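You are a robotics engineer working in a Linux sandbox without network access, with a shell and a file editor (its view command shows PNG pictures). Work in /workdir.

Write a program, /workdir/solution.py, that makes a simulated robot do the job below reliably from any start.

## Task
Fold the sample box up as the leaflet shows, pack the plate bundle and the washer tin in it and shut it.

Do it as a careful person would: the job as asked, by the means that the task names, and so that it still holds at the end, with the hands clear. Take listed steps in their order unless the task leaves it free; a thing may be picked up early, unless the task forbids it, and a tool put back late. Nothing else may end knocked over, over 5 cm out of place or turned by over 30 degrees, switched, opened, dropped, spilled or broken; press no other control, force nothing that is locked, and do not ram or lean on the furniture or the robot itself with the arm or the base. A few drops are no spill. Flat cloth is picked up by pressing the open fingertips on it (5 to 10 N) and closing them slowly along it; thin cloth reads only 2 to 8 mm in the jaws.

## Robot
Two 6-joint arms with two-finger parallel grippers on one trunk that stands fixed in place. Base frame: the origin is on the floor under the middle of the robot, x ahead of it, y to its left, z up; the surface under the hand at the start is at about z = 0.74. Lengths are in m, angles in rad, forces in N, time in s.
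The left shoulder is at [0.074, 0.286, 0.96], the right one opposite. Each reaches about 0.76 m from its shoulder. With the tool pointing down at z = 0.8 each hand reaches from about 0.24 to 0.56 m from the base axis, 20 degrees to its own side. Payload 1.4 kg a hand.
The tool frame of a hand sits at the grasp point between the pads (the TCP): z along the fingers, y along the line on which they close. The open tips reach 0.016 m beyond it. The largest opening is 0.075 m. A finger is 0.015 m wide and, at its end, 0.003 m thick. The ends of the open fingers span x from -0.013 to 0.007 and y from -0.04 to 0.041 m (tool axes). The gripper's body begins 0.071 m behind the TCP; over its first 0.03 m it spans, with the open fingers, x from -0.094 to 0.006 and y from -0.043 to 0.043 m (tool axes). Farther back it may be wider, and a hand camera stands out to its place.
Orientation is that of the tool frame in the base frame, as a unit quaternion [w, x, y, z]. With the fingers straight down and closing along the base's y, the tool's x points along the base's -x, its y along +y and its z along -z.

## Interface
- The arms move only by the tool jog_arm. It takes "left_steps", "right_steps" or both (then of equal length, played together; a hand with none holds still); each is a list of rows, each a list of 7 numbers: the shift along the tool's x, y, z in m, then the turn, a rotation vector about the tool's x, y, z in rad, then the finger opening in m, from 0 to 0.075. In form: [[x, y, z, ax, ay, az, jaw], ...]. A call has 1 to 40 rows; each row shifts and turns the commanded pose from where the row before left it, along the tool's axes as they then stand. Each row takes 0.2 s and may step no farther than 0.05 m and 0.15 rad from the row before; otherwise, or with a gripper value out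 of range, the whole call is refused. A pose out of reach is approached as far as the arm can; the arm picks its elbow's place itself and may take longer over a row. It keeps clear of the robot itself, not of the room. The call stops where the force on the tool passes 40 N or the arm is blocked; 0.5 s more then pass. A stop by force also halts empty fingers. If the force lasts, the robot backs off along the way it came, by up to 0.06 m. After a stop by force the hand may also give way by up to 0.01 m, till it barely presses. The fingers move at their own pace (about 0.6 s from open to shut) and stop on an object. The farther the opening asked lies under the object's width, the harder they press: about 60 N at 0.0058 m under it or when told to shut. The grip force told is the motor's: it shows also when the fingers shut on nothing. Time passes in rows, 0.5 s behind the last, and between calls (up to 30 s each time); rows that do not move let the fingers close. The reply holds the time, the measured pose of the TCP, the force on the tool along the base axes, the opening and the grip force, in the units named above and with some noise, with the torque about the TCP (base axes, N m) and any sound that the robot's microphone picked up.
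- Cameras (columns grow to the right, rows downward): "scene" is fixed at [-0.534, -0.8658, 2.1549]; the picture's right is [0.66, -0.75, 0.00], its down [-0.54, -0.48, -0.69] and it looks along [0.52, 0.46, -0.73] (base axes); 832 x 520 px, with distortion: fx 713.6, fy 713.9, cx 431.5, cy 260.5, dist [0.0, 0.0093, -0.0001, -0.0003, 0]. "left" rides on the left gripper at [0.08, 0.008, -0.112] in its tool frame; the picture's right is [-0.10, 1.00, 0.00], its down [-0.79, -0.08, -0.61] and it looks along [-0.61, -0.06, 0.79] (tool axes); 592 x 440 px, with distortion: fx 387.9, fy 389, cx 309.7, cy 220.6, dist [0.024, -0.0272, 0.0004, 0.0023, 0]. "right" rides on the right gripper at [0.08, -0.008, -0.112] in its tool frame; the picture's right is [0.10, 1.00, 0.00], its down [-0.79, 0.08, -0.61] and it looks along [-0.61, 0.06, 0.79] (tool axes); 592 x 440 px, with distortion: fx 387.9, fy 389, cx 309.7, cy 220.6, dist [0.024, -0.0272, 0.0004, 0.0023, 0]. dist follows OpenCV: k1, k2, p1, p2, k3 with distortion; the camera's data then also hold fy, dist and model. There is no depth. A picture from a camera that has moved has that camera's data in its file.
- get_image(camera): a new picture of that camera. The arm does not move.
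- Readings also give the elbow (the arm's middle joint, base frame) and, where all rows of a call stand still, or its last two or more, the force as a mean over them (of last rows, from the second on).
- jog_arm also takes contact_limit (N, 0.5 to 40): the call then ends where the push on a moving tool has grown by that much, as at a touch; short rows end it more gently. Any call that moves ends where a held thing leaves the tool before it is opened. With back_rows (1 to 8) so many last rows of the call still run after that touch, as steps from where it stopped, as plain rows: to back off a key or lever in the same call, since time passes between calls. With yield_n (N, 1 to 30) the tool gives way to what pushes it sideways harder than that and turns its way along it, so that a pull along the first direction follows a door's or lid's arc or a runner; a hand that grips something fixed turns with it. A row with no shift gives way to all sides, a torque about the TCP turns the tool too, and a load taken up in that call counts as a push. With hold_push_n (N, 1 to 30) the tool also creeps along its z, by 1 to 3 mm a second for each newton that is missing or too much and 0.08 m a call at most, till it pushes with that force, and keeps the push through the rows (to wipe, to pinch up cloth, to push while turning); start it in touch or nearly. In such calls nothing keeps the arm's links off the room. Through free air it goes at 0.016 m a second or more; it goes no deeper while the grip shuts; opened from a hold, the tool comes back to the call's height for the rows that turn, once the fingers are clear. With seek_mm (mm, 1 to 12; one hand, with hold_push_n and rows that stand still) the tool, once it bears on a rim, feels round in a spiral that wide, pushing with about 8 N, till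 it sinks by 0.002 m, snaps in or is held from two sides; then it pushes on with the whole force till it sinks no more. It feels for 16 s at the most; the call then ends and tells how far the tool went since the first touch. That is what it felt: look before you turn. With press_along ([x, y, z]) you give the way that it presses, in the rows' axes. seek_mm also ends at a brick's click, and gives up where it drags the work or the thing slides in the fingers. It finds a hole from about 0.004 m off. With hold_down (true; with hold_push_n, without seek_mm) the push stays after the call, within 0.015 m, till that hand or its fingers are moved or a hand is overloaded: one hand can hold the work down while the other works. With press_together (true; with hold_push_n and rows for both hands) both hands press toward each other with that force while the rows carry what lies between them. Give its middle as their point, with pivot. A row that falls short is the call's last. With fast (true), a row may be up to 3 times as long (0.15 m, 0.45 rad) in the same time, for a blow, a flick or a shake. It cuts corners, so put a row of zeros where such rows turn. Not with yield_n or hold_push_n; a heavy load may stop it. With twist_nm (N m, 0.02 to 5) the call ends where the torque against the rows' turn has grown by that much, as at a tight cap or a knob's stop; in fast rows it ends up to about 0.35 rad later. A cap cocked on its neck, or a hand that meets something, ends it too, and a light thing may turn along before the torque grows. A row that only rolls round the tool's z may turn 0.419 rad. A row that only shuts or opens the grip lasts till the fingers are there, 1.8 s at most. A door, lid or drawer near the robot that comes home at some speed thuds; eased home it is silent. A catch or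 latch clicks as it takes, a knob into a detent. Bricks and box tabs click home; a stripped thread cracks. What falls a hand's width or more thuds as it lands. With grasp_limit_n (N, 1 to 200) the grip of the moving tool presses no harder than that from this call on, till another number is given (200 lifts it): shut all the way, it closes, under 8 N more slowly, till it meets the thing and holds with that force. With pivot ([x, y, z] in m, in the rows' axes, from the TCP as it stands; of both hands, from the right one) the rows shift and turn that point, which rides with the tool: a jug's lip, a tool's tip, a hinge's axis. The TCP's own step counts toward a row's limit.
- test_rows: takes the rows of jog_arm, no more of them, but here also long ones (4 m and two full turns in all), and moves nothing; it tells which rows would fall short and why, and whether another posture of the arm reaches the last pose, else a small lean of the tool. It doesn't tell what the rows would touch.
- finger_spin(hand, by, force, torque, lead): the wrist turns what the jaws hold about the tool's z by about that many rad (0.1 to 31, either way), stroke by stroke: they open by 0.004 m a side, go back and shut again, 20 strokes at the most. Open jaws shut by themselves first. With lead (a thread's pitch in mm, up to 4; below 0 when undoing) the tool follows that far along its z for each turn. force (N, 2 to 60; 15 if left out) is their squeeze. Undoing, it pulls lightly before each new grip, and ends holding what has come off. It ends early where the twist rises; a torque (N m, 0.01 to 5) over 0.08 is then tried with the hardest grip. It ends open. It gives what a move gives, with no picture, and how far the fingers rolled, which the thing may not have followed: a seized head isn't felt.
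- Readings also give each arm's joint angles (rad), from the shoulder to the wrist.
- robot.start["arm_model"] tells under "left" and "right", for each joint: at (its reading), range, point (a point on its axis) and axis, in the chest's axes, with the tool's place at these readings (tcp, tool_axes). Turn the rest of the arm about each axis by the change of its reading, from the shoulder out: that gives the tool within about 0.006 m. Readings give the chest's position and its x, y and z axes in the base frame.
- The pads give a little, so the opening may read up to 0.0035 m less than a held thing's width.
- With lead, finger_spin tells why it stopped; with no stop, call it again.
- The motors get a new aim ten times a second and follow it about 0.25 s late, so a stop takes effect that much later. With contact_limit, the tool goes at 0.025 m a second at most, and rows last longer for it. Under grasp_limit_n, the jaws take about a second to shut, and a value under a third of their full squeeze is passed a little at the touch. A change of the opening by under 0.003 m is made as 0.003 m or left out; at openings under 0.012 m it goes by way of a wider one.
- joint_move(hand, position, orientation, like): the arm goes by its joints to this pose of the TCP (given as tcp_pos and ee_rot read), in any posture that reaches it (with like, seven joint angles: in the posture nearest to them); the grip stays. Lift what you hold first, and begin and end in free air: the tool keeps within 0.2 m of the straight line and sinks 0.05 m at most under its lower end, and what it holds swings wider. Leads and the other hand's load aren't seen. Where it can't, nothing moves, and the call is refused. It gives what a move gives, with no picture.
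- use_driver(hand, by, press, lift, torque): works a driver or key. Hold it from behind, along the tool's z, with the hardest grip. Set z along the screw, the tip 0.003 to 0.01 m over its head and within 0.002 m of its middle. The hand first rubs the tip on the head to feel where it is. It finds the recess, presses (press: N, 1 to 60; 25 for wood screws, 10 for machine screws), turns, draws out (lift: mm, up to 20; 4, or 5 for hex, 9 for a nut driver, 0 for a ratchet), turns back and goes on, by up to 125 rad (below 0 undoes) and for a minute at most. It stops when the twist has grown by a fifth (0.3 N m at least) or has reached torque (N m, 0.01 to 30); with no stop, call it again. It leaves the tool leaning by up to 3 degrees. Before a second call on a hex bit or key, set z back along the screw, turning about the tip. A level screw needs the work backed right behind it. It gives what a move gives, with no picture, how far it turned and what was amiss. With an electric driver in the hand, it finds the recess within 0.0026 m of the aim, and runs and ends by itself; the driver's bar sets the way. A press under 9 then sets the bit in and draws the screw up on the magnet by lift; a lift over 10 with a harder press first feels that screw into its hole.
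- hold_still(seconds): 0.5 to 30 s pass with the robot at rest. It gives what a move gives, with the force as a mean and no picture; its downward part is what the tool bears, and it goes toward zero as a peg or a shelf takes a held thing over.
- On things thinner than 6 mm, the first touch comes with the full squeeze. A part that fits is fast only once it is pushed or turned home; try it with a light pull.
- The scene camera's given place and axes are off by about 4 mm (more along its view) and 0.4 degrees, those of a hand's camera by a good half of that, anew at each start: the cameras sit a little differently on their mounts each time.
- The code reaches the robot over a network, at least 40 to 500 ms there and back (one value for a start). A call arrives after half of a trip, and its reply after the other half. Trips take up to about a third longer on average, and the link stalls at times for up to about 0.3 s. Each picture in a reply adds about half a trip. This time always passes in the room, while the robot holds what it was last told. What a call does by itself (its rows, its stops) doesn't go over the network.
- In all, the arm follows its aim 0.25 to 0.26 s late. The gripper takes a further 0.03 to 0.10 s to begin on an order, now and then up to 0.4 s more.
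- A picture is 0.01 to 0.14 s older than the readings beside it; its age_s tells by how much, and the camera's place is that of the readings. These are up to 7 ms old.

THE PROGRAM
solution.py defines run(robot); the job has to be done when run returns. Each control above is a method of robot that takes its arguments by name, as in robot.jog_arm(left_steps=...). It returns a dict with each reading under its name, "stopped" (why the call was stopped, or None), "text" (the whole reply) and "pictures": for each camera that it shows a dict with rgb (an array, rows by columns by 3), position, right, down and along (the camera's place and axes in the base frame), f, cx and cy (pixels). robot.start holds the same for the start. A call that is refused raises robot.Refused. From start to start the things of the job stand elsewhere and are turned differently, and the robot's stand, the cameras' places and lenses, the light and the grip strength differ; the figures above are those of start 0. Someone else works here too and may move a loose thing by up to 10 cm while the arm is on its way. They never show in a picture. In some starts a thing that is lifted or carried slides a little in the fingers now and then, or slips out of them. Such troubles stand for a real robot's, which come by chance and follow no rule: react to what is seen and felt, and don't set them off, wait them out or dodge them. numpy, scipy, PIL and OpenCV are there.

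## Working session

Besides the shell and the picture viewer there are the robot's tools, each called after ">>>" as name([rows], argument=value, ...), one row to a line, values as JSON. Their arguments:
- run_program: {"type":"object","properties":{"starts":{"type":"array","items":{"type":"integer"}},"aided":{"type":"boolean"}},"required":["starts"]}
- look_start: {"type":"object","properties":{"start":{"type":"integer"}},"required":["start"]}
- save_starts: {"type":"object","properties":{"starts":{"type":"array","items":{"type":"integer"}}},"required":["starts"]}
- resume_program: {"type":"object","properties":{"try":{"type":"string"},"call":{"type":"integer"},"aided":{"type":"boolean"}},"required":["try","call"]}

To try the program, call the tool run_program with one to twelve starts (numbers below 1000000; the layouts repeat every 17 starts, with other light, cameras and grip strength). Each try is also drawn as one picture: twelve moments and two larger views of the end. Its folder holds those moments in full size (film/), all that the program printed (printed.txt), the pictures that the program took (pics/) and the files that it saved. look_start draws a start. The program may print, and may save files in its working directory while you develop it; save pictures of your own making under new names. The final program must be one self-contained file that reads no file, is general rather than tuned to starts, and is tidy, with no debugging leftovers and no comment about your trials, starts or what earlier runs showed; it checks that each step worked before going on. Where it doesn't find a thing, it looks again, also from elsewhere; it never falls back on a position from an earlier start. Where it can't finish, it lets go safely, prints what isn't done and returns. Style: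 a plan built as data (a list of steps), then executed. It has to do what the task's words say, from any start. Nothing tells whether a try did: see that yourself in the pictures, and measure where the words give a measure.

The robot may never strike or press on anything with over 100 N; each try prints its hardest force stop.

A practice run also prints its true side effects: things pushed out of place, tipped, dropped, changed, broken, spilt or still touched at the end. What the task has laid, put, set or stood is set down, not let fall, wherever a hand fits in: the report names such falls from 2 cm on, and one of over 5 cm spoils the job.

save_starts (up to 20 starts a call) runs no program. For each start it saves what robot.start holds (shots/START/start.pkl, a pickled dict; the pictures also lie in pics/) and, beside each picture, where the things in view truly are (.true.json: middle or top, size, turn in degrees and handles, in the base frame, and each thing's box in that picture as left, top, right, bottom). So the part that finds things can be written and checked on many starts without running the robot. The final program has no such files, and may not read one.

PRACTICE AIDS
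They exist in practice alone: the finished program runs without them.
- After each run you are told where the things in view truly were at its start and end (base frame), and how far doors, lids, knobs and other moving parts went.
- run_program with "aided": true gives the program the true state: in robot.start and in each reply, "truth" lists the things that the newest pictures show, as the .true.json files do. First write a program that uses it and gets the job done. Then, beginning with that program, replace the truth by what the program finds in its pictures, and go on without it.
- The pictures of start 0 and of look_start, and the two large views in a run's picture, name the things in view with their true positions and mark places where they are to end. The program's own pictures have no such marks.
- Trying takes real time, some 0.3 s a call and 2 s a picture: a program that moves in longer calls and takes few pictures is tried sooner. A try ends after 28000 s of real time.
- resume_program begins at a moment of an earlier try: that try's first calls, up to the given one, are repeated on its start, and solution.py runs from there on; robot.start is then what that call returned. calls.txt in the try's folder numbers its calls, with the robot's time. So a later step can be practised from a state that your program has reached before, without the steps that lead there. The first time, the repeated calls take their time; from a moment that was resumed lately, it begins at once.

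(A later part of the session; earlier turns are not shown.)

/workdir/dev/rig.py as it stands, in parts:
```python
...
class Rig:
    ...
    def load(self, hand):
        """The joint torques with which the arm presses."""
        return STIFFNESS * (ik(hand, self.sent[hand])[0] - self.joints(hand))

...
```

```bash
cd /workdir/dev; cat plan.py xp.py fold.py e16.py mk.sh
```

```text
# ---------------------------------------------------------------- choosing how to hold the hands, and how to get there

Key = namedtuple('Key', 'point jaw force finger tilt angles', defaults=(np.zeros(3), np.zeros(3), np.zeros(3), {}))
Key.__doc__ = """A moment of a stroke, in the box's frame: where the finger on the side `finger` ends (or the middle between
both), the force exerted, a turn added to the hand's stance, and the creases that differ from now."""
Stroke = namedtuple('Stroke', 'keys stances costs touches', defaults=((),))


def stances(closing, leans, swivels=(0,), cants=(0,)):
    """Tool orientations that close along a level way: leaning in the fingers' plane, swivelled about the
    upright and canted sideways, each either way round, with how far they are from upright."""
    found, costs = [], []
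    for way in (1, -1):
        for lean in leans:
            for swivel in swivels:
                for cant in cants:
                    found.append(rot(swivel * Z) @ frame(-Z, np.cross(Z, closing) * way) @ rot(lean * Y) @ rot(cant * X))
                    costs.append(0.5 * lean ** 2 + 2 * cant ** 2 + (8 * swivel ** 2 if len(swivels) < 8 else 0))
    return np.array(found), np.array(costs)


def key_pose(box, stance, key):
    R = rot(key.tilt) @ stance
    across = key.jaw / 2 * np.sign(stance[..., 1] @ key.finger)
    return box @ tips_at(R, key.point + 0.003 * np.abs(R[..., 2:, 0]) * Z, across)


def strain(gap, wanted):
    return 3 * np.maximum(0, 1 - gap / wanted) ** 2 + 100 * (gap < 0)


class Planner:
    """Knows what stands in the arms' way."""

    def __init__(self, rig):
        self.rig, self.belief = rig, rig.belief
        self.angles = dict.fromkeys(CREASES, 0.0)
        self.obstacles = {}

    def room_gap(self, balls):
        gaps = [block_gaps(balls, T, half).min(-1) for T, half in self.obstacles.values()]
        return np.min(gaps + [trunk_gap(balls) - 0.008], 0)

    def box_gap(self, balls, angles, touches=()):
        """The gap to table and box; the finger ends may touch, and whole fingers the panels named."""
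        n = len(FINGER)
        index = np.arange(balls.shape[-2])
        ends = (index < 2 * n) & (FINGER[index % n, 2] > -0.004) & bool(touches)
        gap = (balls[..., ~ends, 2] - balls[..., ~ends, 3] - TABLE).min(-1)
        low = (balls[..., 2] - balls[..., 3]).reshape(-1, len(index)).min(0)
        for name, (T, half) in zip(PANELS, panel_blocks(self.belief.box(), {**self.angles, **angles})):
            used = ~(index < 2 * n if name in touches else ends) & (low < T[2, 3] + np.abs(T[2, :3]) @ half + 0.03)
            if used.any():
                gap = np.minimum(gap, block_gaps(balls[..., used, :], T, half).min(-1))
        return gap

    def resting(self, hand):
        return arm_balls(hand, self.rig.q[hand], self.rig.aim[hand].jaw)

    def rate(self, hand, stroke, box, keep=40):
        """The best stances for a stroke, with their costs and the arm's shape at each key."""
        q, margin = self.belief.joints(hand, np.stack([key_pose(box, stroke.stances, k) for k in stroke.keys], 1))
        asked = q + lead(hand, q, np.array([box[:3, :3] @ k.force for k in stroke.keys]))
        spare = np.minimum(asked - LIMITS[:, 0], LIMITS[:, 1] - asked).min(-1)
        cost = stroke.costs + strain(np.minimum(margin, spare + 0.1).min(1) - 0.04, 0.2)
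        fit = np.argsort(cost)[:6 * keep]
        q, asked, cost, shapes = q[fit], asked[fit], cost[fit], []
        room = box_room = 1.0
        for i, key in enumerate(stroke.keys):
            balls, ahead = arm_balls(hand, q[:, i], key.jaw), arm_balls(hand, asked[:, i], key.jaw)
            room = np.minimum(room, np.minimum(self.room_gap(balls), trunk_gap(ahead) - 0.006))
            box_room = np.minimum(box_room, self.box_gap(balls, key.angles, stroke.touches))
            shapes.append(np.stack([balls, ahead], 1))
        cost = cost + strain(room, 0.025) + strain(box_room, 0.008)
        best = np.argsort(cost)[:keep]
        return stroke.stances[fit[best]], cost[best], np.concatenate(shapes, 1)[best]

    def choose(self, strokes, box=None):
        """The cost and the stances of {hand: stroke}; the second hand, if any, stays at its last key."""
        box = self.belief.box() if box is None else box
        (hand, stroke), *rest = strokes.items()
        found, costs, shapes = self.rate(hand, stroke, box)
        if not rest:
            costs = costs + strain(ball_gap(shapes, self.resting(OTHER[hand])).min(-1), 0.03)
            return costs.min(), {hand: found[costs.argmin()]}
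        others, other_costs, other_shapes = self.rate(*rest[0], box, 80)
        sums = costs[:, None] + other_costs
        best = np.inf, None
        for i, j in zip(*np.unravel_index(np.argsort(sums, None), sums.shape)):
            if sums[i, j] >= min(best[0], 100) and best[1]:
                break
            gap = min(ball_gap(shapes[i], other_shapes[j, k]).min() for k in (-2, -1))
            if sums[i, j] + strain(gap, 0.03) < best[0]:
                best = sums[i, j] + strain(gap, 0.03), {hand: found[i], OTHER[hand]: others[j]}
        return best

    def path_gap(self, hand, qs, jaw):
        balls = arm_balls(hand, qs, jaw)
        return np.minimum(np.minimum(self.room_gap(balls), self.box_gap(balls, {})), ball_gap(balls, self.resting(OTHER[hand])))

    def route(self, hand, goal, jaw):
        """Joint angles that lead clear of everything to the goal: straight, or by way of a posture between."""
        start, jaw = self.rig.q[hand], max(jaw, self.rig.aim[hand].jaw)
        wanted = np.minimum(0.025, 0.8 * self.path_gap(hand, np.array([start, goal]), jaw))
        share = np.linspace(0, 1, 15)
        needed = np.interp(share, [0, 0.25, 0.75, 1], [wanted[0], 0.025, 0.025, wanted[1]]) - 0.002
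        if (self.path_gap(hand, start + share[:, None] * (goal - start), jaw) > needed).all():
            return [goal]
        rng, best = np.random.default_rng(0), (-np.inf, None)
        for spread in (0.15, 0.25, 0.35, 0.5, 0.7):
            vias = (start + goal) / 2 + spread * (rng.normal(size=(40, 6)) * [0.7, 0.7, 0.7, 1, 0.7, 0.7] + [0, -1, 0, 0, 0, 0])
            vias = np.clip(vias, LIMITS[:, 0] + 0.15, LIMITS[:, 1] - 0.15)
            vias = vias[ik(hand, fk(hand, vias))[1] > 0.1]
            fine = np.linspace(0, 1, 25)[:, None]
            paths = start + np.minimum(2 * fine, 1) * (vias[:, None] - start) + np.maximum(2 * fine - 1, 0) * (goal - vias[:, None])
            slack = (self.path_gap(hand, paths, jaw) - np.interp(fine[:, 0], share, needed)).min(1)
            best = max(best, (slack.max(), vias[slack.argmax()]), key=lambda b: b[0])
            if best[0] > 0:
                break
        if best[0] < -0.012:
            raise Failure('the %s hand finds no free way' % hand)
        return [best[1], goal]

    def travel(self, hand, aim):
        self.rig.swing(hand, self.route(hand, self.belief.joints(hand, aim.pose)[0], aim.jaw), aim)

    def aims(self, stance, keys):
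        box = self.belief.box()
        return [Aim(key_pose(box, stance, k), k.jaw, box[:3, :3] @ k.force) for k in keys]


import pickle, os, time
np.set_printoptions(precision=1, suppress=True, linewidth=200)
class Counter:
    def __init__(s, r, n=0): s.r, s.n, s.start, s.Refused = r, n, r.start, r.Refused
    def __getattr__(s, k):
        f = getattr(s.r, k)
        def g(**kw):
            s.n += 1; return f(**kw)
        return g
def save(rig):
    d = {k: v for k, v in rig.__dict__.items() if k not in ('robot', 'belief', 'reading')}
    d['aim'] = {h: tuple(a) for h, a in d['aim'].items()}
    pickle.dump((d, rig.belief.__dict__, rig.robot.n), open('state%03d.pkl' % rig.robot.n, 'wb')); print('== saved call', rig.robot.n)
def restore(robot, path):
    d, b, n = pickle.load(open(path, 'rb'))
    rig = Rig.__new__(Rig); rig.__dict__.update(d); rig.belief = Belief.__new__(Belief); rig.belief.__dict__.update(b)
    rig.aim = {h: Aim(*a) for h, a in rig.aim.items()}
    rig.robot = Counter(robot, n); rig.reading = robot.start
    return rig
def things(r):
    t = r.get('truth') or []
    return {x['name']: x for x in (t['things'] if isinstance(t, dict) else t)}
def short(n): return ''.join(w[0] for w in n.split()[2:]) if n.count(' ') > 2 else n[11:]
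def tell(rig, cam='scene', label=''):
    r = rig.robot.get_image(camera=cam); t = things(r); x = t.get('sample box')
    print('  #%d' % rig.robot.n, label, {short(n): v['now'] for n, v in t.items() if abs(v.get('now', 0)) > 0.5 and n.startswith('sample')}, x and (x['centre'], x['yaw'], x['tilt']))
    return r
def show(rig, *hands):
    B = rig.belief.box()
    for h in hands:
        print('  %.0fs' % rig.reading['time'], h[0], 'tips', apply(inv(B), rig.tips(h)) * 1000, 'aim', apply(inv(B) @ rig.aim[h].pose, END) * 1000, 'F', B[:3, :3].T @ rig.reading[h + '_contact_force'], 'w %.1f' % (rig.reading[h + '_grip_width'] * 1000), 'lag %.0fmm %.0fdeg' % tuple(np.linalg.norm(as_vector(inv(rig.sent[h]) @ read_pose(rig.reading, h)).reshape(2, 3), axis=1) * [1000, 57.3]))
def look_flat(rig, h):
    cam = rig.robot.get_image(camera=h)['pictures'][h]; b = rig.belief
    if rig.reading[h + '_grip_width'] > 0.07 and np.abs(rig.aim[h].force).max() == 0: learn_finger_ends(b, h, cam, rig.reading[h + '_grip_width'])
    q = b.posture(cam, h); b.move_on(h, q); V = b.view(h, q)
    f = fit_flat(cam, V, b.view_spread(h, q), free_mask(cam, inv(b.mount[h]), rig.reading[h + '_grip_width']))
    if f is None: print('  look failed'); return
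    tipc = apply(inv(b.mount[h]), TIP * Z)
    print('  look', h[0], f['n'], f['of'], '%.2f' % f['rms'], (apply(inv(f['T']), tipc) - apply(inv(V), tipc)) * 1000)
    b.learn_view(h, q, f['T'], f['H'])
def at(rig, x, y, z): return apply(rig.belief.box(), np.array([x, y, z]) / 1000)
def along(rig, x, y, z): return rig.belief.box()[:3, :3] @ np.array([x, y, z], float)
PARK = {h: Aim(tips_at(frame(-Z, -X - 0.6 * SIDE[h] * Y), np.array([0.28, 0.50 * SIDE[h], 0.98])), 0.075) for h in SIDE}
def begin(robot, views=5):
    rig = Rig(Counter(robot)); x = things(robot.start)['sample box']
    rig.belief.place(*x['centre'][:2], np.radians(x['yaw']), 0.002, 0.01)
    for h in SIDE: rig.anchor(h)
    rig.move({h: [PARK[h]] for h in SIDE}, step=0.04); show(rig, *SIDE)
    rng = np.random.default_rng(1); B = rig.belief.box()
    for h in SIDE:
        n = 0
        while n < views:
            R = frame(np.array([rng.uniform(-.5, .5), rng.uniform(-.8, .8), -1]), rot(Z * rng.uniform(-2.2, 2.2)) @ -X)
            aim = at(rig, rng.uniform(-40, 40), rng.uniform(-100, 250), 0)
            T = pose(R); view = R @ unit([-0.45, 0, 0.9]); hgt = rng.uniform(0.22, 0.32)
            if view[2] > -0.7: continue
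            T[:3, 3] = aim + view * hgt / view[2] - R @ [0.08, 0, -0.112]
            q, m = ik(h, T); Bl = arm_balls(h, np.linspace(rig.q[h], q, 12), 0.075)
            if m < 0.15 or trunk_gap(Bl).min() < 0.02 or (Bl[..., 2] - Bl[..., 3]).min() < 0.79 or (Bl[..., 0] + Bl[..., 3] - (Bl[..., 2] - 0.74) * 0.5).max() > B[0, 3] + 0.15: continue
            n += 1; rig.swing(h, [rig.belief.joints(h, T)[0]], Aim(T, 0.075)); look_flat(rig, h)
        rig.swing(h, [rig.belief.joints(h, PARK[h].pose)[0]], PARK[h])
    rig.offset = rig.belief.x[:3] - truth_pose(rig, things(tell(rig))); rig.angles = {}; save(rig); return rig
def best(rig, h, Ts, jaw, others=None, cost=0):
    q, m = rig.belief.joints(h, Ts); Bl = arm_balls(h, q, jaw)
    s = np.minimum(m / 0.3, trunk_gap(Bl) / 0.03)
    if others is not None: s = np.minimum(s, ball_gap(Bl, others) / 0.04)
    s = np.minimum(s, 1) - cost; k = s.argmax(); print('  best', h, k, 'margin %.2f' % m[k], 'score %.2f' % s[k], q[k]); return Ts[k]
def leans(rig, amax=0.8):
    out = []; c = []
    for a in np.arange(0, amax, 0.1):
        for d in np.arange(0, 6.28, 0.4):
            for r in np.arange(0, 6.28, 0.3):
                out.append(rot(a * np.array([np.cos(d), np.sin(d), 0])) @ frame(-Z, np.array([np.cos(r), np.sin(r), 0]))); c.append(a)
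    return np.array(out), np.array(c)
def up(T, d): return pose(p=d * Z) @ T

def tname(n): return 'sample box' if n == 'base' else 'sample box ' + n.replace('wing', 'lid wing').replace('flap', 'lid flap')
def truth_angles(t): return {n: t[tname(n)]['now'] for n in CREASES if tname(n) in t}
def truth_pose(rig, t, angles={}):
    P = panel_poses({**angles, **truth_angles(t)}); A = []; W = []
    for n, p in PANELS.items():
        if tname(n) in t:
            A.append(apply(P[p.parent], p.hinge)[:2] if p.parent else [0, 0]); W.append(t[tname(n)].get('pivot', t[tname(n)]['centre'])[:2])
    A = np.array(A) @ [1, 1j]; W = np.array(W) @ [1, 1j]
    r = ((W - W.mean()) * (A - A.mean()).conj()).sum(); r /= abs(r); c = W.mean() - r * A.mean()
    return np.array([c.real, c.imag, rig.belief.x[2] + (np.angle(r) - rig.belief.x[2] + np.pi) % (2 * np.pi) - np.pi])
def sync(pl, cams=('scene',), label=''):
    rig = pl.rig; t = {}
    for c in cams: t.update(things(rig.robot.get_image(camera=c)))
    pl.angles.update(truth_angles(t)); x = truth_pose(rig, t, pl.angles) + rig.offset; d = x - rig.belief.x[:3]; rig.belief.x[:3] = x
    rig.angles = pl.angles
    print('  #%d' % rig.robot.n, label, {''.join(w[0] for w in n.split()) if ' ' in n else n: v for n, v in truth_angles(t).items() if abs(v) > 1.5}, 'moved', d * [1000, 1000, 57.3], 'tilt', t.get('sample box', {}).get('tilt'))
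def planner(rig, wall=0.64):
    pl = Planner(rig); pl.angles.update(rig.angles)
    R = rot(0.44 * Y); pl.obstacles['leaflet'] = pose(R, np.array([wall, 0, TABLE]) + R @ [0.05, 0, 0.15]), np.array([0.05, 0.4, 0.15])
    return pl
def wrench(rig, h, point):
    q = rig.joints(h); F = chain(h, q); tau = rig.load(h) - STIFFNESS * rig.lag[h]
    J = np.array([np.r_[np.cross(f[:3, :3] @ a, point - f[:3, 3]), f[:3, :3] @ a] for f, a in zip(F, AXES)])
    w = np.linalg.solve(J, tau); R = rig.belief.box()[:3, :3]
    return R.T @ w[:3], R.T @ w[3:]


def on_panel(pl, name, along, out, depth=0.0, angle=None):
    """A point given from a crease's middle (mm; depth toward the inner face), with the panel at an angle."""
    p = PANELS[name]; angles = pl.angles if angle is None else {**pl.angles, name: angle}
    return apply(panel_poses(angles)[name], p.hinge + (along * crease_axis(name) + out * p.out + depth * Z) / 1000)

def width(name):
    p = PANELS[name]
    return ((p.outline - p.hinge[:2]) @ p.out[:2]).max() * 1000

LEANS = np.arange(-0.7, 0.45, 0.1)

def pinch_stroke(pl, name, along, start, end):
    p = PANELS[name]; L = width(name); inner = min(70 - L, 20); axis = crease_axis(name)
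    foot = on_panel(pl, name, along, -inner, 1.5, 0)
    def key(angle, force, lift=0.0):
        a = np.radians(angle); d = np.array([inner + L * np.cos(a), L * np.sin(a)]); a0 = np.radians(start)
        phi = np.arctan2(d[1], d[0]) - np.arctan2(L * np.sin(a0), inner + L * np.cos(a0)) - 0.04
        return Key(foot + lift * Z, 0.075, -force * Z, -p.out, phi * axis, {name: angle})
    return Stroke([key(start, 0, 0.04), key(start, 0, 0.004), key(start, 16), key((start + end) / 2, 16), key(end, 16)], *stances(p.out, LEANS), (name, 'base'))

def pinch(pl, h, name, along, end):
    rig = pl.rig; st = pinch_stroke(pl, name, along, pl.angles[name], end)
    cost, R = pl.choose({h: st}); R = R[h]; print('pinch', name, h, 'cost %.2f' % cost, R[:, 2], R[:, 0])
    pl.travel(h, pl.aims(R, st.keys[:1])[0]); A = pl.aims(R, st.keys)
    rig.move({h: A[1:3]}, step=0.012)
    rig.move({h: [a._replace(jaw=0.0) for a in [A[2]] * 4 + A[3:] + A[-1:] * 3]}, grasp_limit_n=12, turn=0.06); show(rig, h)
    sync(pl, (h,), 'held')
    rig.move({h: [A[-1]] * 2 + [A[2], A[0]]}, grasp_limit_n=200)
    sync(pl, (h, 'scene'), 'free')

def hold_stroke(pl, point, force=12):
    keys = [Key(point + 0.075 * Z, 0.06), Key(point + 0.004 * Z, 0.06), Key(point, 0.06, -force * Z)]
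    return Stroke(keys, *stances(X, LEANS, np.arange(0, 3.1, 0.2)), ('base',))

def bend_stroke(pl, name, along, start, end, k=0.3, jaw=0.045):
    p = PANELS[name]; L = width(name); axis = crease_axis(name); out = p.out
    keys = []
    def key(a, lean, r, F, dz=0):
        n = rot(np.radians(a) * axis) @ Z
        return Key(on_panel(pl, name, along, r, -1.5, a) + dz * Z, jaw, F * n, out, -lean * axis, {name: a})
    low = on_panel(pl, name, along, L * np.cos(np.radians(start)) + 6, 0, 0)
    keys += [Key(low + 0.07 * Z, jaw, finger=out, tilt=-0.35 * axis), Key(low, jaw, finger=out, tilt=-0.35 * axis)]
    for a in np.linspace(start + 10, end, 9):
        keys.append(key(a, np.interp(a, [50, 110], [0.35, 0]), L - 10, k * np.radians(8 + 0.45 * a) / (L - 10) * 1000))
    return Stroke(keys, *stances(out, LEANS, (-0.15, 0, 0.15)), (name, 'base'))

def bend(pl, h, name, along, end, spots, hold=0):
    rig = pl.rig; o = OTHER[h]; st = bend_stroke(pl, name, along, pl.angles[name], end); t = time.time()
    (cost, R), hs = min(((pl.choose({h: st, o: hs}), hs) for hs in (hold_stroke(pl, np.array([x, y, 3]) / 1000) for x, y in spots)), key=lambda c: c[0][0])
    print('bend', name, h, 'cost %.2f' % cost, R[h][:, 2], R[h][:, 0], 'hold', hs.keys[-1].point * 1000, R[o][:, 2], R[o][:, 0], 'time %.1f' % (time.time() - t))
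    A, H = pl.aims(R[h], st.keys), pl.aims(R[o], hs.keys)
    pl.travel(h, A[0]); pl.travel(o, H[0]); rig.move({o: H[1:]}); rig.move({h: A[1:2]})
    for i in (2, 4, 6, 8, 10):
        rig.move({h: A[max(2, i - 1):i + 1]}, step=0.008); show(rig, h); sync(pl, (h,), 'want %.0f' % st.keys[i].angles[name])
    if hold: rig.robot.hold_still(seconds=hold); sync(pl, (h,), 'held')
    rig.move({h: [a._replace(force=np.zeros(3)) for a in A[-2:4:-1]]}); sync(pl, (h,), 'free')
    rig.move({h: [Aim(up(rig.aim[h].pose, 0.04), rig.aim[h].jaw)]}); rig.move({o: H[1::-1]}); sync(pl, (h, o, 'scene'), 'clear')
def trial(pl, h, name, G, N, Fl, angles, dphi=0):
    rig = pl.rig; a0 = pl.angles[name]
    st = pinch_stroke(pl, name, 0, a0, angles[-1]); p = PANELS[name]
    cost, R = pl.choose({h: st}); R = R[h]; print('pinch', name, h, G, N, Fl, 'cost %.2f' % cost, R[:, 2], R[:, 0])
    if cost > 50: return
    pl.travel(h, pl.aims(R, st.keys[:1])[0]); A = pl.aims(R, st.keys); out = along(rig, *p.out)
    rig.move({h: [A[1], A[2]._replace(force=-N * Z)]}, step=0.012)
    def report(l):
        T = inv(rig.belief.box()) @ rig.tool(h); w = rig.reading[h + '_grip_width']; s = np.sign(R[:, 1] @ p.out)
        o, i = (apply(T, END + k * s * w / 2 * Y) for k in (1, -1))
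        a = truth_angles(things(rig.robot.get_image(camera=h))).get(name, -1)
        print(l, 'ang %.1f edge z %.1f' % (a, width(name) * np.sin(np.radians(a))), 'out', np.array([o @ p.out, o[2]]) * 1000, 'in', np.array([i @ p.out, i[2]]) * 1000, 'w %.1f G %.1f' % (w * 1000, rig.reading[h + '_finger_force']))
        return rig.reading[h + '_finger_force']
    rig.move({h: [rig.aim[h]._replace(jaw=0.0)] * 5}, grasp_limit_n=6)
    rig.move({h: [rig.aim[h]._replace(force=-N * Z - Fl * out)] * 3}, grasp_limit_n=G); report('shut')
    for a in angles:
        k = pinch_stroke(pl, name, 0, a0, a).keys[-1]
        rig.move({h: [pl.aims(R, [k])[0]._replace(jaw=0.0, force=-N * Z - Fl * out)]}, turn=0.05)
        if report(a) < 2: break
    rig.move({h: [rig.aim[h]._replace(force=-N * Z), rig.aim[h]._replace(jaw=0.075, force=-N * Z), A[2], A[0]]}, grasp_limit_n=200)
    sync(pl, (h, 'scene'), 'free')
def run(robot):
    rig = restore(robot, '/workdir/runs/021_start11/state026.pkl'); pl = planner(rig)
    trial(pl, 'left', 'right side', 14, 20, 5, (15, 25, 35, 45))
    trial(pl, 'left', 'right side', 14, 20, 5, (25, 35, 45))
    trial(pl, 'left', 'left side', 11, 20, 4, (15, 25, 35, 45, 60))
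    trial(pl, 'left', 'left side', 11, 20, 4, (35, 45, 60, 70)); save(rig)
#!/bin/bash
cd /workdir/dev; cat kin.py body.py calib.py flat.py tips.py rig.py card.py plan.py xp.py "$@" > ../solution.py
```

View /workdir/start0/pics/000_scene.png

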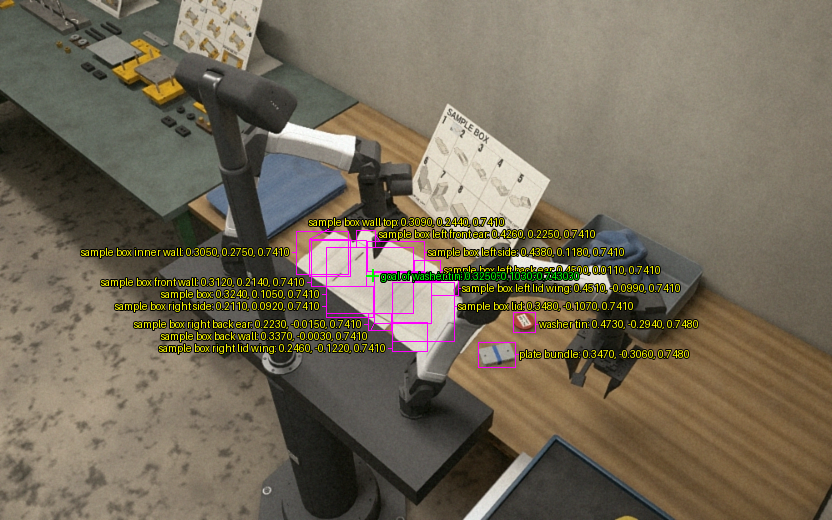

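```bash
cd /workdir; ls shots/11 shots/11/pics; python3 -c "
import json
t=json.load(open('shots/11/pics/000_scene.true.json'))
t=t['things'] if isinstance(t,dict) else t
for x in t: print(x)
"; ls runs/021_start11 runs/021_start11/film; cat dev/mont.py; ls v | head -50
```

```text
shots/11:
pics
start.pkl

shots/11/pics:
000_left.json
000_left.png
000_left.true.json
000_right.json
000_right.png
000_right.true.json
000_scene.json
000_scene.png
000_scene.true.json
{'name': 'sample box', 'centre': [0.434, 0.087, 0.741], 'size': [0.173, 0.163, 0.003], 'yaw': -180.0, 'tilt': 0, 'foot_top_z': [0.74, 0.743], 'box': [417, 218, 524, 277]}
{'name': 'plate bundle', 'centre': [0.375, -0.301, 0.748], 'size': [0.08, 0.047, 0.016], 'yaw': -54.0, 'tilt': 0, 'foot_top_z': [0.74, 0.756], 'box': [401, 397, 466, 462]}
{'name': 'sample box inside', 'top': [0.434, 0.085, 0.743], 'size': [0.146, 0.126], 'yaw': -180.0}
{'name': 'washer tin', 'centre': [0.567, -0.323, 0.748], 'size': [0.054, 0.054, 0.016], 'yaw': -119.0, 'tilt': 0, 'foot_top_z': [0.74, 0.756], 'box': [565, 422, 609, 466]}
{'name': 'folded work shirt', 'centre': [0.49, 0.546, 0.769], 'size': [0.286, 0.372, 0.02], 'yaw': -89.0, 'tilt': 0, 'foot_top_z': [0.76, 0.779], 'box': [406, 80, 572, 144]}
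{'name': 'sample box inner wall', 'centre': [0.434, 0.257, 0.741], 'handles': [[0.434, 0.277, 0.741]], 'moves': 'turns', 'axis': [1.0, 0.0, 0.0], 'pivot': [0.434, 0.23, 0.741], 'now': -0.0, 'shut_open': [90.0, 0.0], 'box': [422, 183, 510, 199]}
{'name': 'sample box right front ear', 'centre': [0.32, 0.194, 0.741], 'handles': [[0.324, 0.217, 0.741]], 'moves': 'turns', 'axis': [1.0, 0.0, 0.0], 'pivot': [0.319, 0.165, 0.741], 'now': -0.0, 'shut_open': [90.0, 0.0], 'box': [391, 200, 419, 219]}
{'name': 'folded work shirt', 'centre': [0.507, 0.551, 0.749], 'size': [0.286, 0.372, 0.02], 'yaw': -91.0, 'tilt': 0, 'foot_top_z': [0.736, 0.762], 'box': [407, 104, 572, 151]}
{'name': 'sample box wall top', 'centre': [0.434, 0.227, 0.741], 'moves': 'turns', 'axis': [1.0, 0.0, 0.0], 'pivot': [0.434, 0.224, 0.741], 'now': -0.0, 'shut_open': [90.0, 0.0], 'box': [422, 199, 511, 201]}
{'name': 'sample box front wall', 'centre': [0.434, 0.196, 0.741], 'moves': 'turns', 'axis': [1.0, 0.0, 0.0], 'pivot': [0.434, 0.169, 0.741], 'now': -0.0, 'shut_open': [90.0, 0.0], 'box': [420, 200, 515, 218]}
{'name': 'top tool cabinet drawer', 'centre': [-0.1, -0.717, 0.872], 'handles': [[-0.1, -0.554, 0.912]], 'moves': 'slides', 'axis': [0.0, 1.0, 0.0], 'now': 0.0, 'shut_open': [0.0, 0.375]}
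{'name': 'sample box lid flap', 'centre': [0.435, -0.226, 0.741], 'handles': [[0.435, -0.242, 0.741]], 'moves': 'turns', 'axis': [-1.0, 0.0, 0.0], 'pivot': [0.435, -0.203, 0.741], 'now': 0.0, 'shut_open': [90.0, 0.0], 'box': [421, 372, 532, 401]}
{'name': 'sample box right side', 'centre': [0.32, 0.087, 0.741], 'moves': 'turns', 'axis': [0.0, 1.0, 0.0], 'pivot': [0.348, 0.087, 0.741], 'now': -0.0, 'shut_open': [90.0, 0.0], 'box': [385, 219, 420, 276]}
{'name': 'sample box left front ear', 'centre': [0.548, 0.195, 0.741], 'handles': [[0.537, 0.217, 0.741]], 'moves': 'turns', 'axis': [1.0, 0.0, 0.0], 'pivot': [0.549, 0.165, 0.741], 'now': -0.0, 'shut_open': [90.0, 0.0], 'box': [513, 200, 543, 219]}
{'name': 'second tool cabinet drawer', 'centre': [-0.1, -0.717, 0.779], 'handles': [[-0.1, -0.554, 0.819]], 'moves': 'slides', 'axis': [0.0, 1.0, 0.0], 'now': 0.0, 'shut_open': [0.0, 0.375]}
{'name': 'sample box right lid wing', 'centre': [0.331, -0.13, 0.741], 'handles': [[0.314, -0.143, 0.741]], 'moves': 'turns', 'axis': [0.0, 1.0, 0.0], 'pivot': [0.353, -0.127, 0.741], 'now': 0.0, 'shut_open': [90.0, 0.0], 'box': [397, 301, 420, 370]}
runs/021_start11:
calls.txt
film
film.png
pics
printed.txt
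solution.py
state026.pkl
state040.pkl
state061.pkl

runs/021_start11/film:
00_0s.png
01_14s.png
02_32s.png
03_45s.png
04_58s.png
05_63s.png
06_71s.png
07_85s.png
08_104s.png
09_120s.png
10_136s.png
11_143s.png
import sys,glob
from PIL import Image,ImageDraw
def mont(files,out,cols=3,w=592):
    ims=[Image.open(f).convert('RGB') for f in files]
    ims=[i.resize((w,int(i.height*w/i.width)),Image.LANCZOS) for i in ims]
    h=max(i.height for i in ims)
    M=Image.new('RGB',(w*min(cols,len(ims)),h*((len(ims)+cols-1)//cols)))
    for k,(i,f) in enumerate(zip(ims,files)):
        ImageDraw.Draw(i).text((4,4),f.split('/')[-1],fill=(255,255,0))
        M.paste(i,(w*(k%cols),h*(k//cols)))
    M.save(out)
if __name__=='__main__':
    mont(sys.argv[3:],'/workdir/v/m.png',int(sys.argv[1]),int(sys.argv[2]))
leaf.png
m.png
rect.png
scenes0.png
scenes1.png
scenes2.png
```

View /workdir/v/leaf.png

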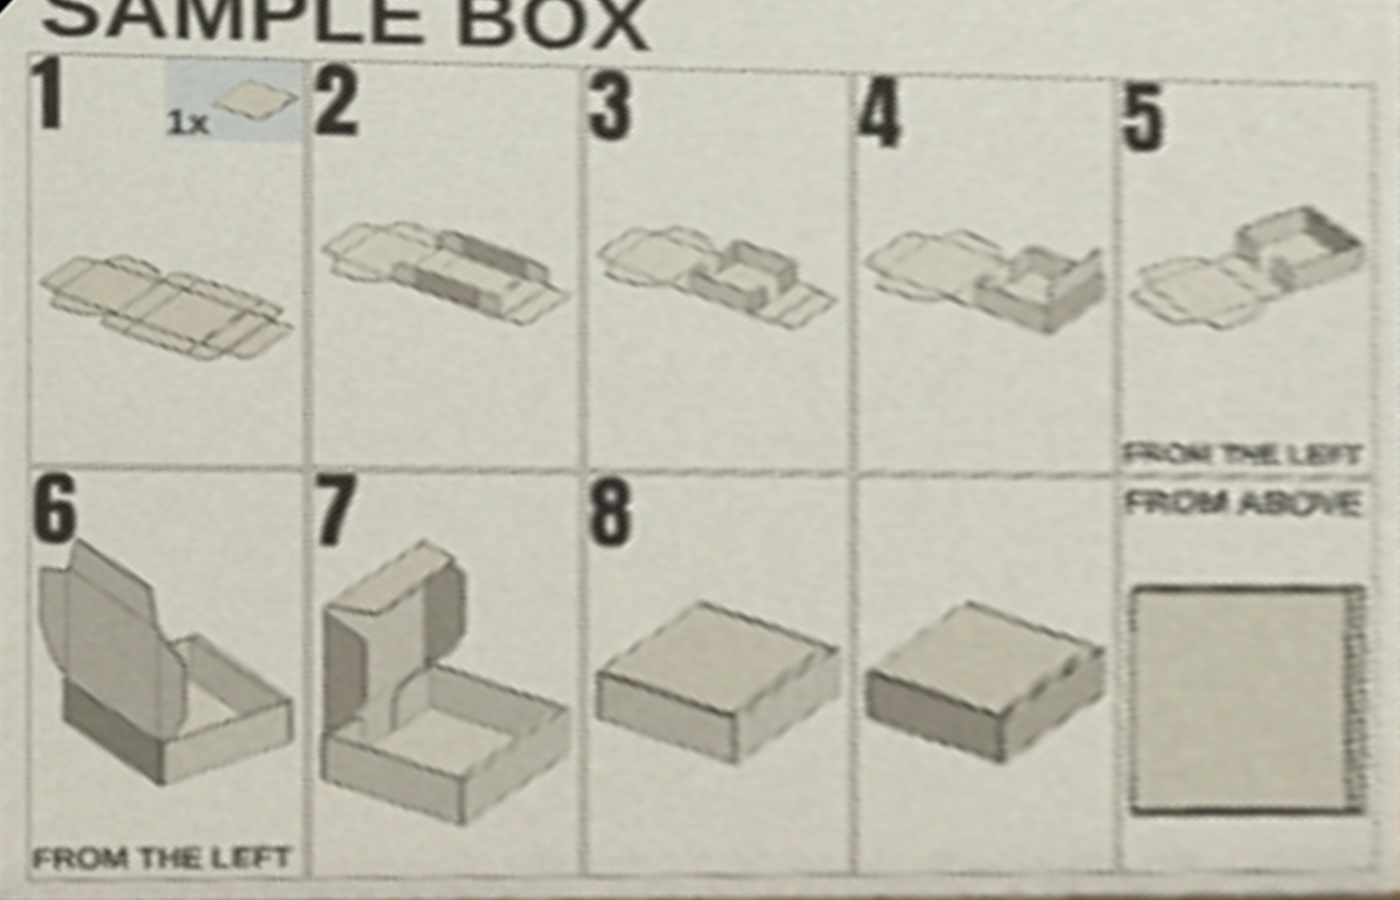

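```bash
cd /workdir; ls runs/021_start11/pics; tail -40 runs/021_start11/printed.txt; python3 -c "
import json
t=json.load(open('shots/11/pics/000_left.true.json'))
t=t['things'] if isinstance(t,dict) else t
for x in t: print(x)
t=json.load(open('shots/11/pics/000_scene.true.json'))
t=t['things'] if isinstance(t,dict) else t
print([x['name'] for x in t])
"
```

```text
000_left.json
000_left.png
000_right.json
000_right.png
000_scene.json
000_scene.png
006_left.json
006_left.png
008_left.json
008_left.png
011_left.json
011_left.png
013_left.json
013_left.png
016_left.json
016_left.png
020_right.json
020_right.png
023_right.json
023_right.png
026_right.json
026_right.png
029_right.json
029_right.png
032_right.json
032_right.png
035_scene.json
035_scene.png
041_left.json
041_left.png
043_left.json
043_left.png
044_scene.json
044_scene.png
049_left.json
049_left.png
051_left.json
051_left.png
052_scene.json
052_scene.png
060_left.json
060_left.png
062_left.json
062_left.png
065_left.json
065_left.png
067_left.json
067_left.png
069_left.json
069_left.png
072_left.json
072_left.png
075_left.json
075_left.png
076_right.json
076_right.png
077_scene.json
077_scene.png
  4s l tips [ 153.9 -413.6  239.9] aim [ 154. -413.  240.] F [ 1.6  1.4 -1.5] w 75.0 lag 1mm 0deg
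  4s r tips [153.8 587.8 240.1] aim [154. 587. 240.] F [ 2.4 -1.8 -0.5] w 75.0 lag 2mm 1deg
  look l 134 134 0.13 [-6.8 -6.1 -0.5]
  look l 178 183 0.13 [-0.4  2.5  0.3]
  look l 104 106 0.20 [-1.  -0.1  3.1]
  look l 45 46 0.26 [1.1 2.2 2.3]
  look l 113 113 0.21 [-1.4  0.7  0.2]
  look r 84 89 0.16 [-0.8 -3.   4.1]
  look r 157 157 0.12 [-1.1 -0.3 -5.3]
  look r 78 78 0.22 [ 2.3 -1.8 -1.3]
  look r 94 94 0.09 [-0.6 -0.5 -1. ]
  look r 149 151 0.29 [-0.8 -0.3  0.4]
  #26  {} ([0.434, 0.087, 0.741], -180.0, 0)
== saved call 26
pinch right side left cost 0.00 [ 0.  0. -1.] [ 0. -1. -0.]
  80s l tips [100.2  -3.    7.1] aim [108.    0.   12.8] F [-1.1  0.4 14.2] w 37.7 lag 30mm 2deg
  #30 held {} moved [-5.4 -1.1  0.4] tilt 0
  #33 free {} moved [-1.5 -0.2  0.1] tilt 0
pinch right side left cost 0.00 [ 0.  0. -1.] [ 0. -1. -0.]
  98s l tips [101.1  -2.4  10.4] aim [103.9   0.   22.4] F [-0.2 -0.4 11.4] w 28.1 lag 45mm 7deg
  #37 held {'rs': 5.4} moved [-3.9 -0.5  0.4] tilt 0
  #40 free {'rs': 5.4} moved [-0.6  0.2  0.1] tilt 0
== saved call 40
bend right side left cost 0.31 [ 0.   0.3 -1. ] [0.1 0.9 0.3] hold [-30.  50.   3.] [ 0.2 -0.4 -0.9] [ 0.4 -0.8  0.4] time 2.2
  124s l tips [124.3 -27.3  15.3] aim [109.7 -26.6  20.4] F [ 4.3 -0.4  0.6] w 45.2 lag 28mm 5deg
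  #46 want 15 {'rs': 8.1} moved [ 0.2  0.1 -0.1] tilt 0
  126s l tips [108.8 -36.7  36.4] aim [ 92.1 -26.4  45.8] F [ 4.2 -1.2 -2.7] w 45.6 lag 58mm 11deg
  #48 want 56 {'rs': 33.9} moved [ 6.5  2.9 -2.5] tilt 0
  128s l tips [ 91.  -30.5  48. ] aim [ 68.3 -20.7  49.2] F [ 9.5 -4.6  7.9] w 45.7 lag 65mm 14deg
  #50 want 97 {'rs': 62.4} moved [ 5.9 -1.2 -1.2] tilt 0
  131s l tips [ 35.2 -28.1  36.1] aim [ 46.1 -22.   34.2] F [ 3.4 -0.9  7.2] w 45.2 lag 27mm 5deg
  #52 want 137 {'rs': 139.2, 'rfe': -7.9, 'rbe': -7.9} moved [-0.1 -0.  -0. ] tilt 0
  133s l tips [ 43.  -21.4  21.7] aim [ 33.2 -22.9   5.5] F [ 2.6 -1.7 18.4] w 45.2 lag 50mm 8deg
  #54 want 178 {'rs': 146.2, 'rfe': -26.8, 'rbe': -26.8} moved [ 0.1 -0.1  0. ] tilt 0
  #56 free {'rs': 81.2, 'rfe': -10.2, 'rbe': -10.2} moved [ 0.2  0.2 -0.1] tilt 0
  #61 clear {'rs': 81.1, 'rfe': -10.2, 'rbe': -10.1} moved [-0.8 -0.1 -0. ] tilt 0
== saved call 61
{'name': 'sample box', 'centre': [0.434, 0.087, 0.741], 'size': [0.173, 0.163, 0.003], 'yaw': -180.0, 'tilt': 0, 'foot_top_z': [0.74, 0.743], 'box': [-4, 129, 109, 266]}
{'name': 'plate bundle', 'centre': [0.375, -0.301, 0.748], 'size': [0.08, 0.047, 0.016], 'yaw': -54.0, 'tilt': 0, 'foot_top_z': [0.74, 0.756]}
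{'name': 'sample box inside', 'top': [0.434, 0.085, 0.743], 'size': [0.146, 0.126], 'yaw': -180.0}
{'name': 'washer tin', 'centre': [0.567, -0.323, 0.748], 'size': [0.054, 0.054, 0.016], 'yaw': -119.0, 'tilt': 0, 'foot_top_z': [0.74, 0.756]}
{'name': 'folded work shirt', 'centre': [0.49, 0.546, 0.769], 'size': [0.286, 0.372, 0.02], 'yaw': -89.0, 'tilt': 0, 'foot_top_z': [0.76, 0.779], 'box': [291, 86, 602, 343]}
{'name': 'sample box inner wall', 'centre': [0.434, 0.257, 0.741], 'handles': [[0.434, 0.277, 0.741]], 'moves': 'turns', 'axis': [1.0, 0.0, 0.0], 'pivot': [0.434, 0.23, 0.741], 'now': -0.0, 'shut_open': [90.0, 0.0], 'box': [115, 130, 189, 245]}
{'name': 'sample box right front ear', 'centre': [0.32, 0.194, 0.741], 'handles': [[0.324, 0.217, 0.741]], 'moves': 'turns', 'axis': [1.0, 0.0, 0.0], 'pivot': [0.319, 0.165, 0.741], 'now': -0.0, 'shut_open': [90.0, 0.0], 'box': [26, 73, 109, 127]}
{'name': 'folded work shirt', 'centre': [0.507, 0.551, 0.749], 'size': [0.286, 0.372, 0.02], 'yaw': -91.0, 'tilt': 0, 'foot_top_z': [0.736, 0.762], 'box': [307, 86, 459, 100]}
{'name': 'sample box wall top', 'centre': [0.434, 0.227, 0.741], 'moves': 'turns', 'axis': [1.0, 0.0, 0.0], 'pivot': [0.434, 0.224, 0.741], 'now': -0.0, 'shut_open': [90.0, 0.0], 'box': [109, 130, 153, 248]}
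{'name': 'sample box front wall', 'centre': [0.434, 0.196, 0.741], 'moves': 'turns', 'axis': [1.0, 0.0, 0.0], 'pivot': [0.434, 0.169, 0.741], 'now': -0.0, 'shut_open': [90.0, 0.0], 'box': [52, 127, 149, 265]}
{'name': 'top tool cabinet drawer', 'centre': [-0.1, -0.717, 0.872], 'handles': [[-0.1, -0.554, 0.912]], 'moves': 'slides', 'axis': [0.0, 1.0, 0.0], 'now': 0.0, 'shut_open': [0.0, 0.375]}
{'name': 'sample box lid flap', 'centre': [0.435, -0.226, 0.741], 'handles': [[0.435, -0.242, 0.741]], 'moves': 'turns', 'axis': [-1.0, 0.0, 0.0], 'pivot': [0.435, -0.203, 0.741], 'now': 0.0, 'shut_open': [90.0, 0.0]}
{'name': 'sample box right side', 'centre': [0.32, 0.087, 0.741], 'moves': 'turns', 'axis': [0.0, 1.0, 0.0], 'pivot': [0.348, 0.087, 0.741], 'now': -0.0, 'shut_open': [90.0, 0.0], 'box': [-4, 72, 51, 132]}
{'name': 'sample box left front ear', 'centre': [0.548, 0.195, 0.741], 'handles': [[0.537, 0.217, 0.741]], 'moves': 'turns', 'axis': [1.0, 0.0, 0.0], 'pivot': [0.549, 0.165, 0.741], 'now': -0.0, 'shut_open': [90.0, 0.0], 'box': [108, 264, 133, 282]}
{'name': 'second tool cabinet drawer', 'centre': [-0.1, -0.717, 0.779], 'handles': [[-0.1, -0.554, 0.819]], 'moves': 'slides', 'axis': [0.0, 1.0, 0.0], 'now': 0.0, 'shut_open': [0.0, 0.375]}
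{'name': 'sample box right lid wing', 'centre': [0.331, -0.13, 0.741], 'handles': [[0.314, -0.143, 0.741]], 'moves': 'turns', 'axis': [0.0, 1.0, 0.0], 'pivot': [0.353, -0.127, 0.741], 'now': 0.0, 'shut_open': [90.0, 0.0]}
['sample box', 'plate bundle', 'sample box inside', 'washer tin', 'folded work shirt', 'sample box inner wall', 'sample box right front ear', 'folded work shirt', 'sample box wall top', 'sample box front wall', 'top tool cabinet drawer', 'sample box lid flap', 'sample box right side', 'sample box left front ear', 'second tool cabinet drawer', 'sample box right lid wing']
```

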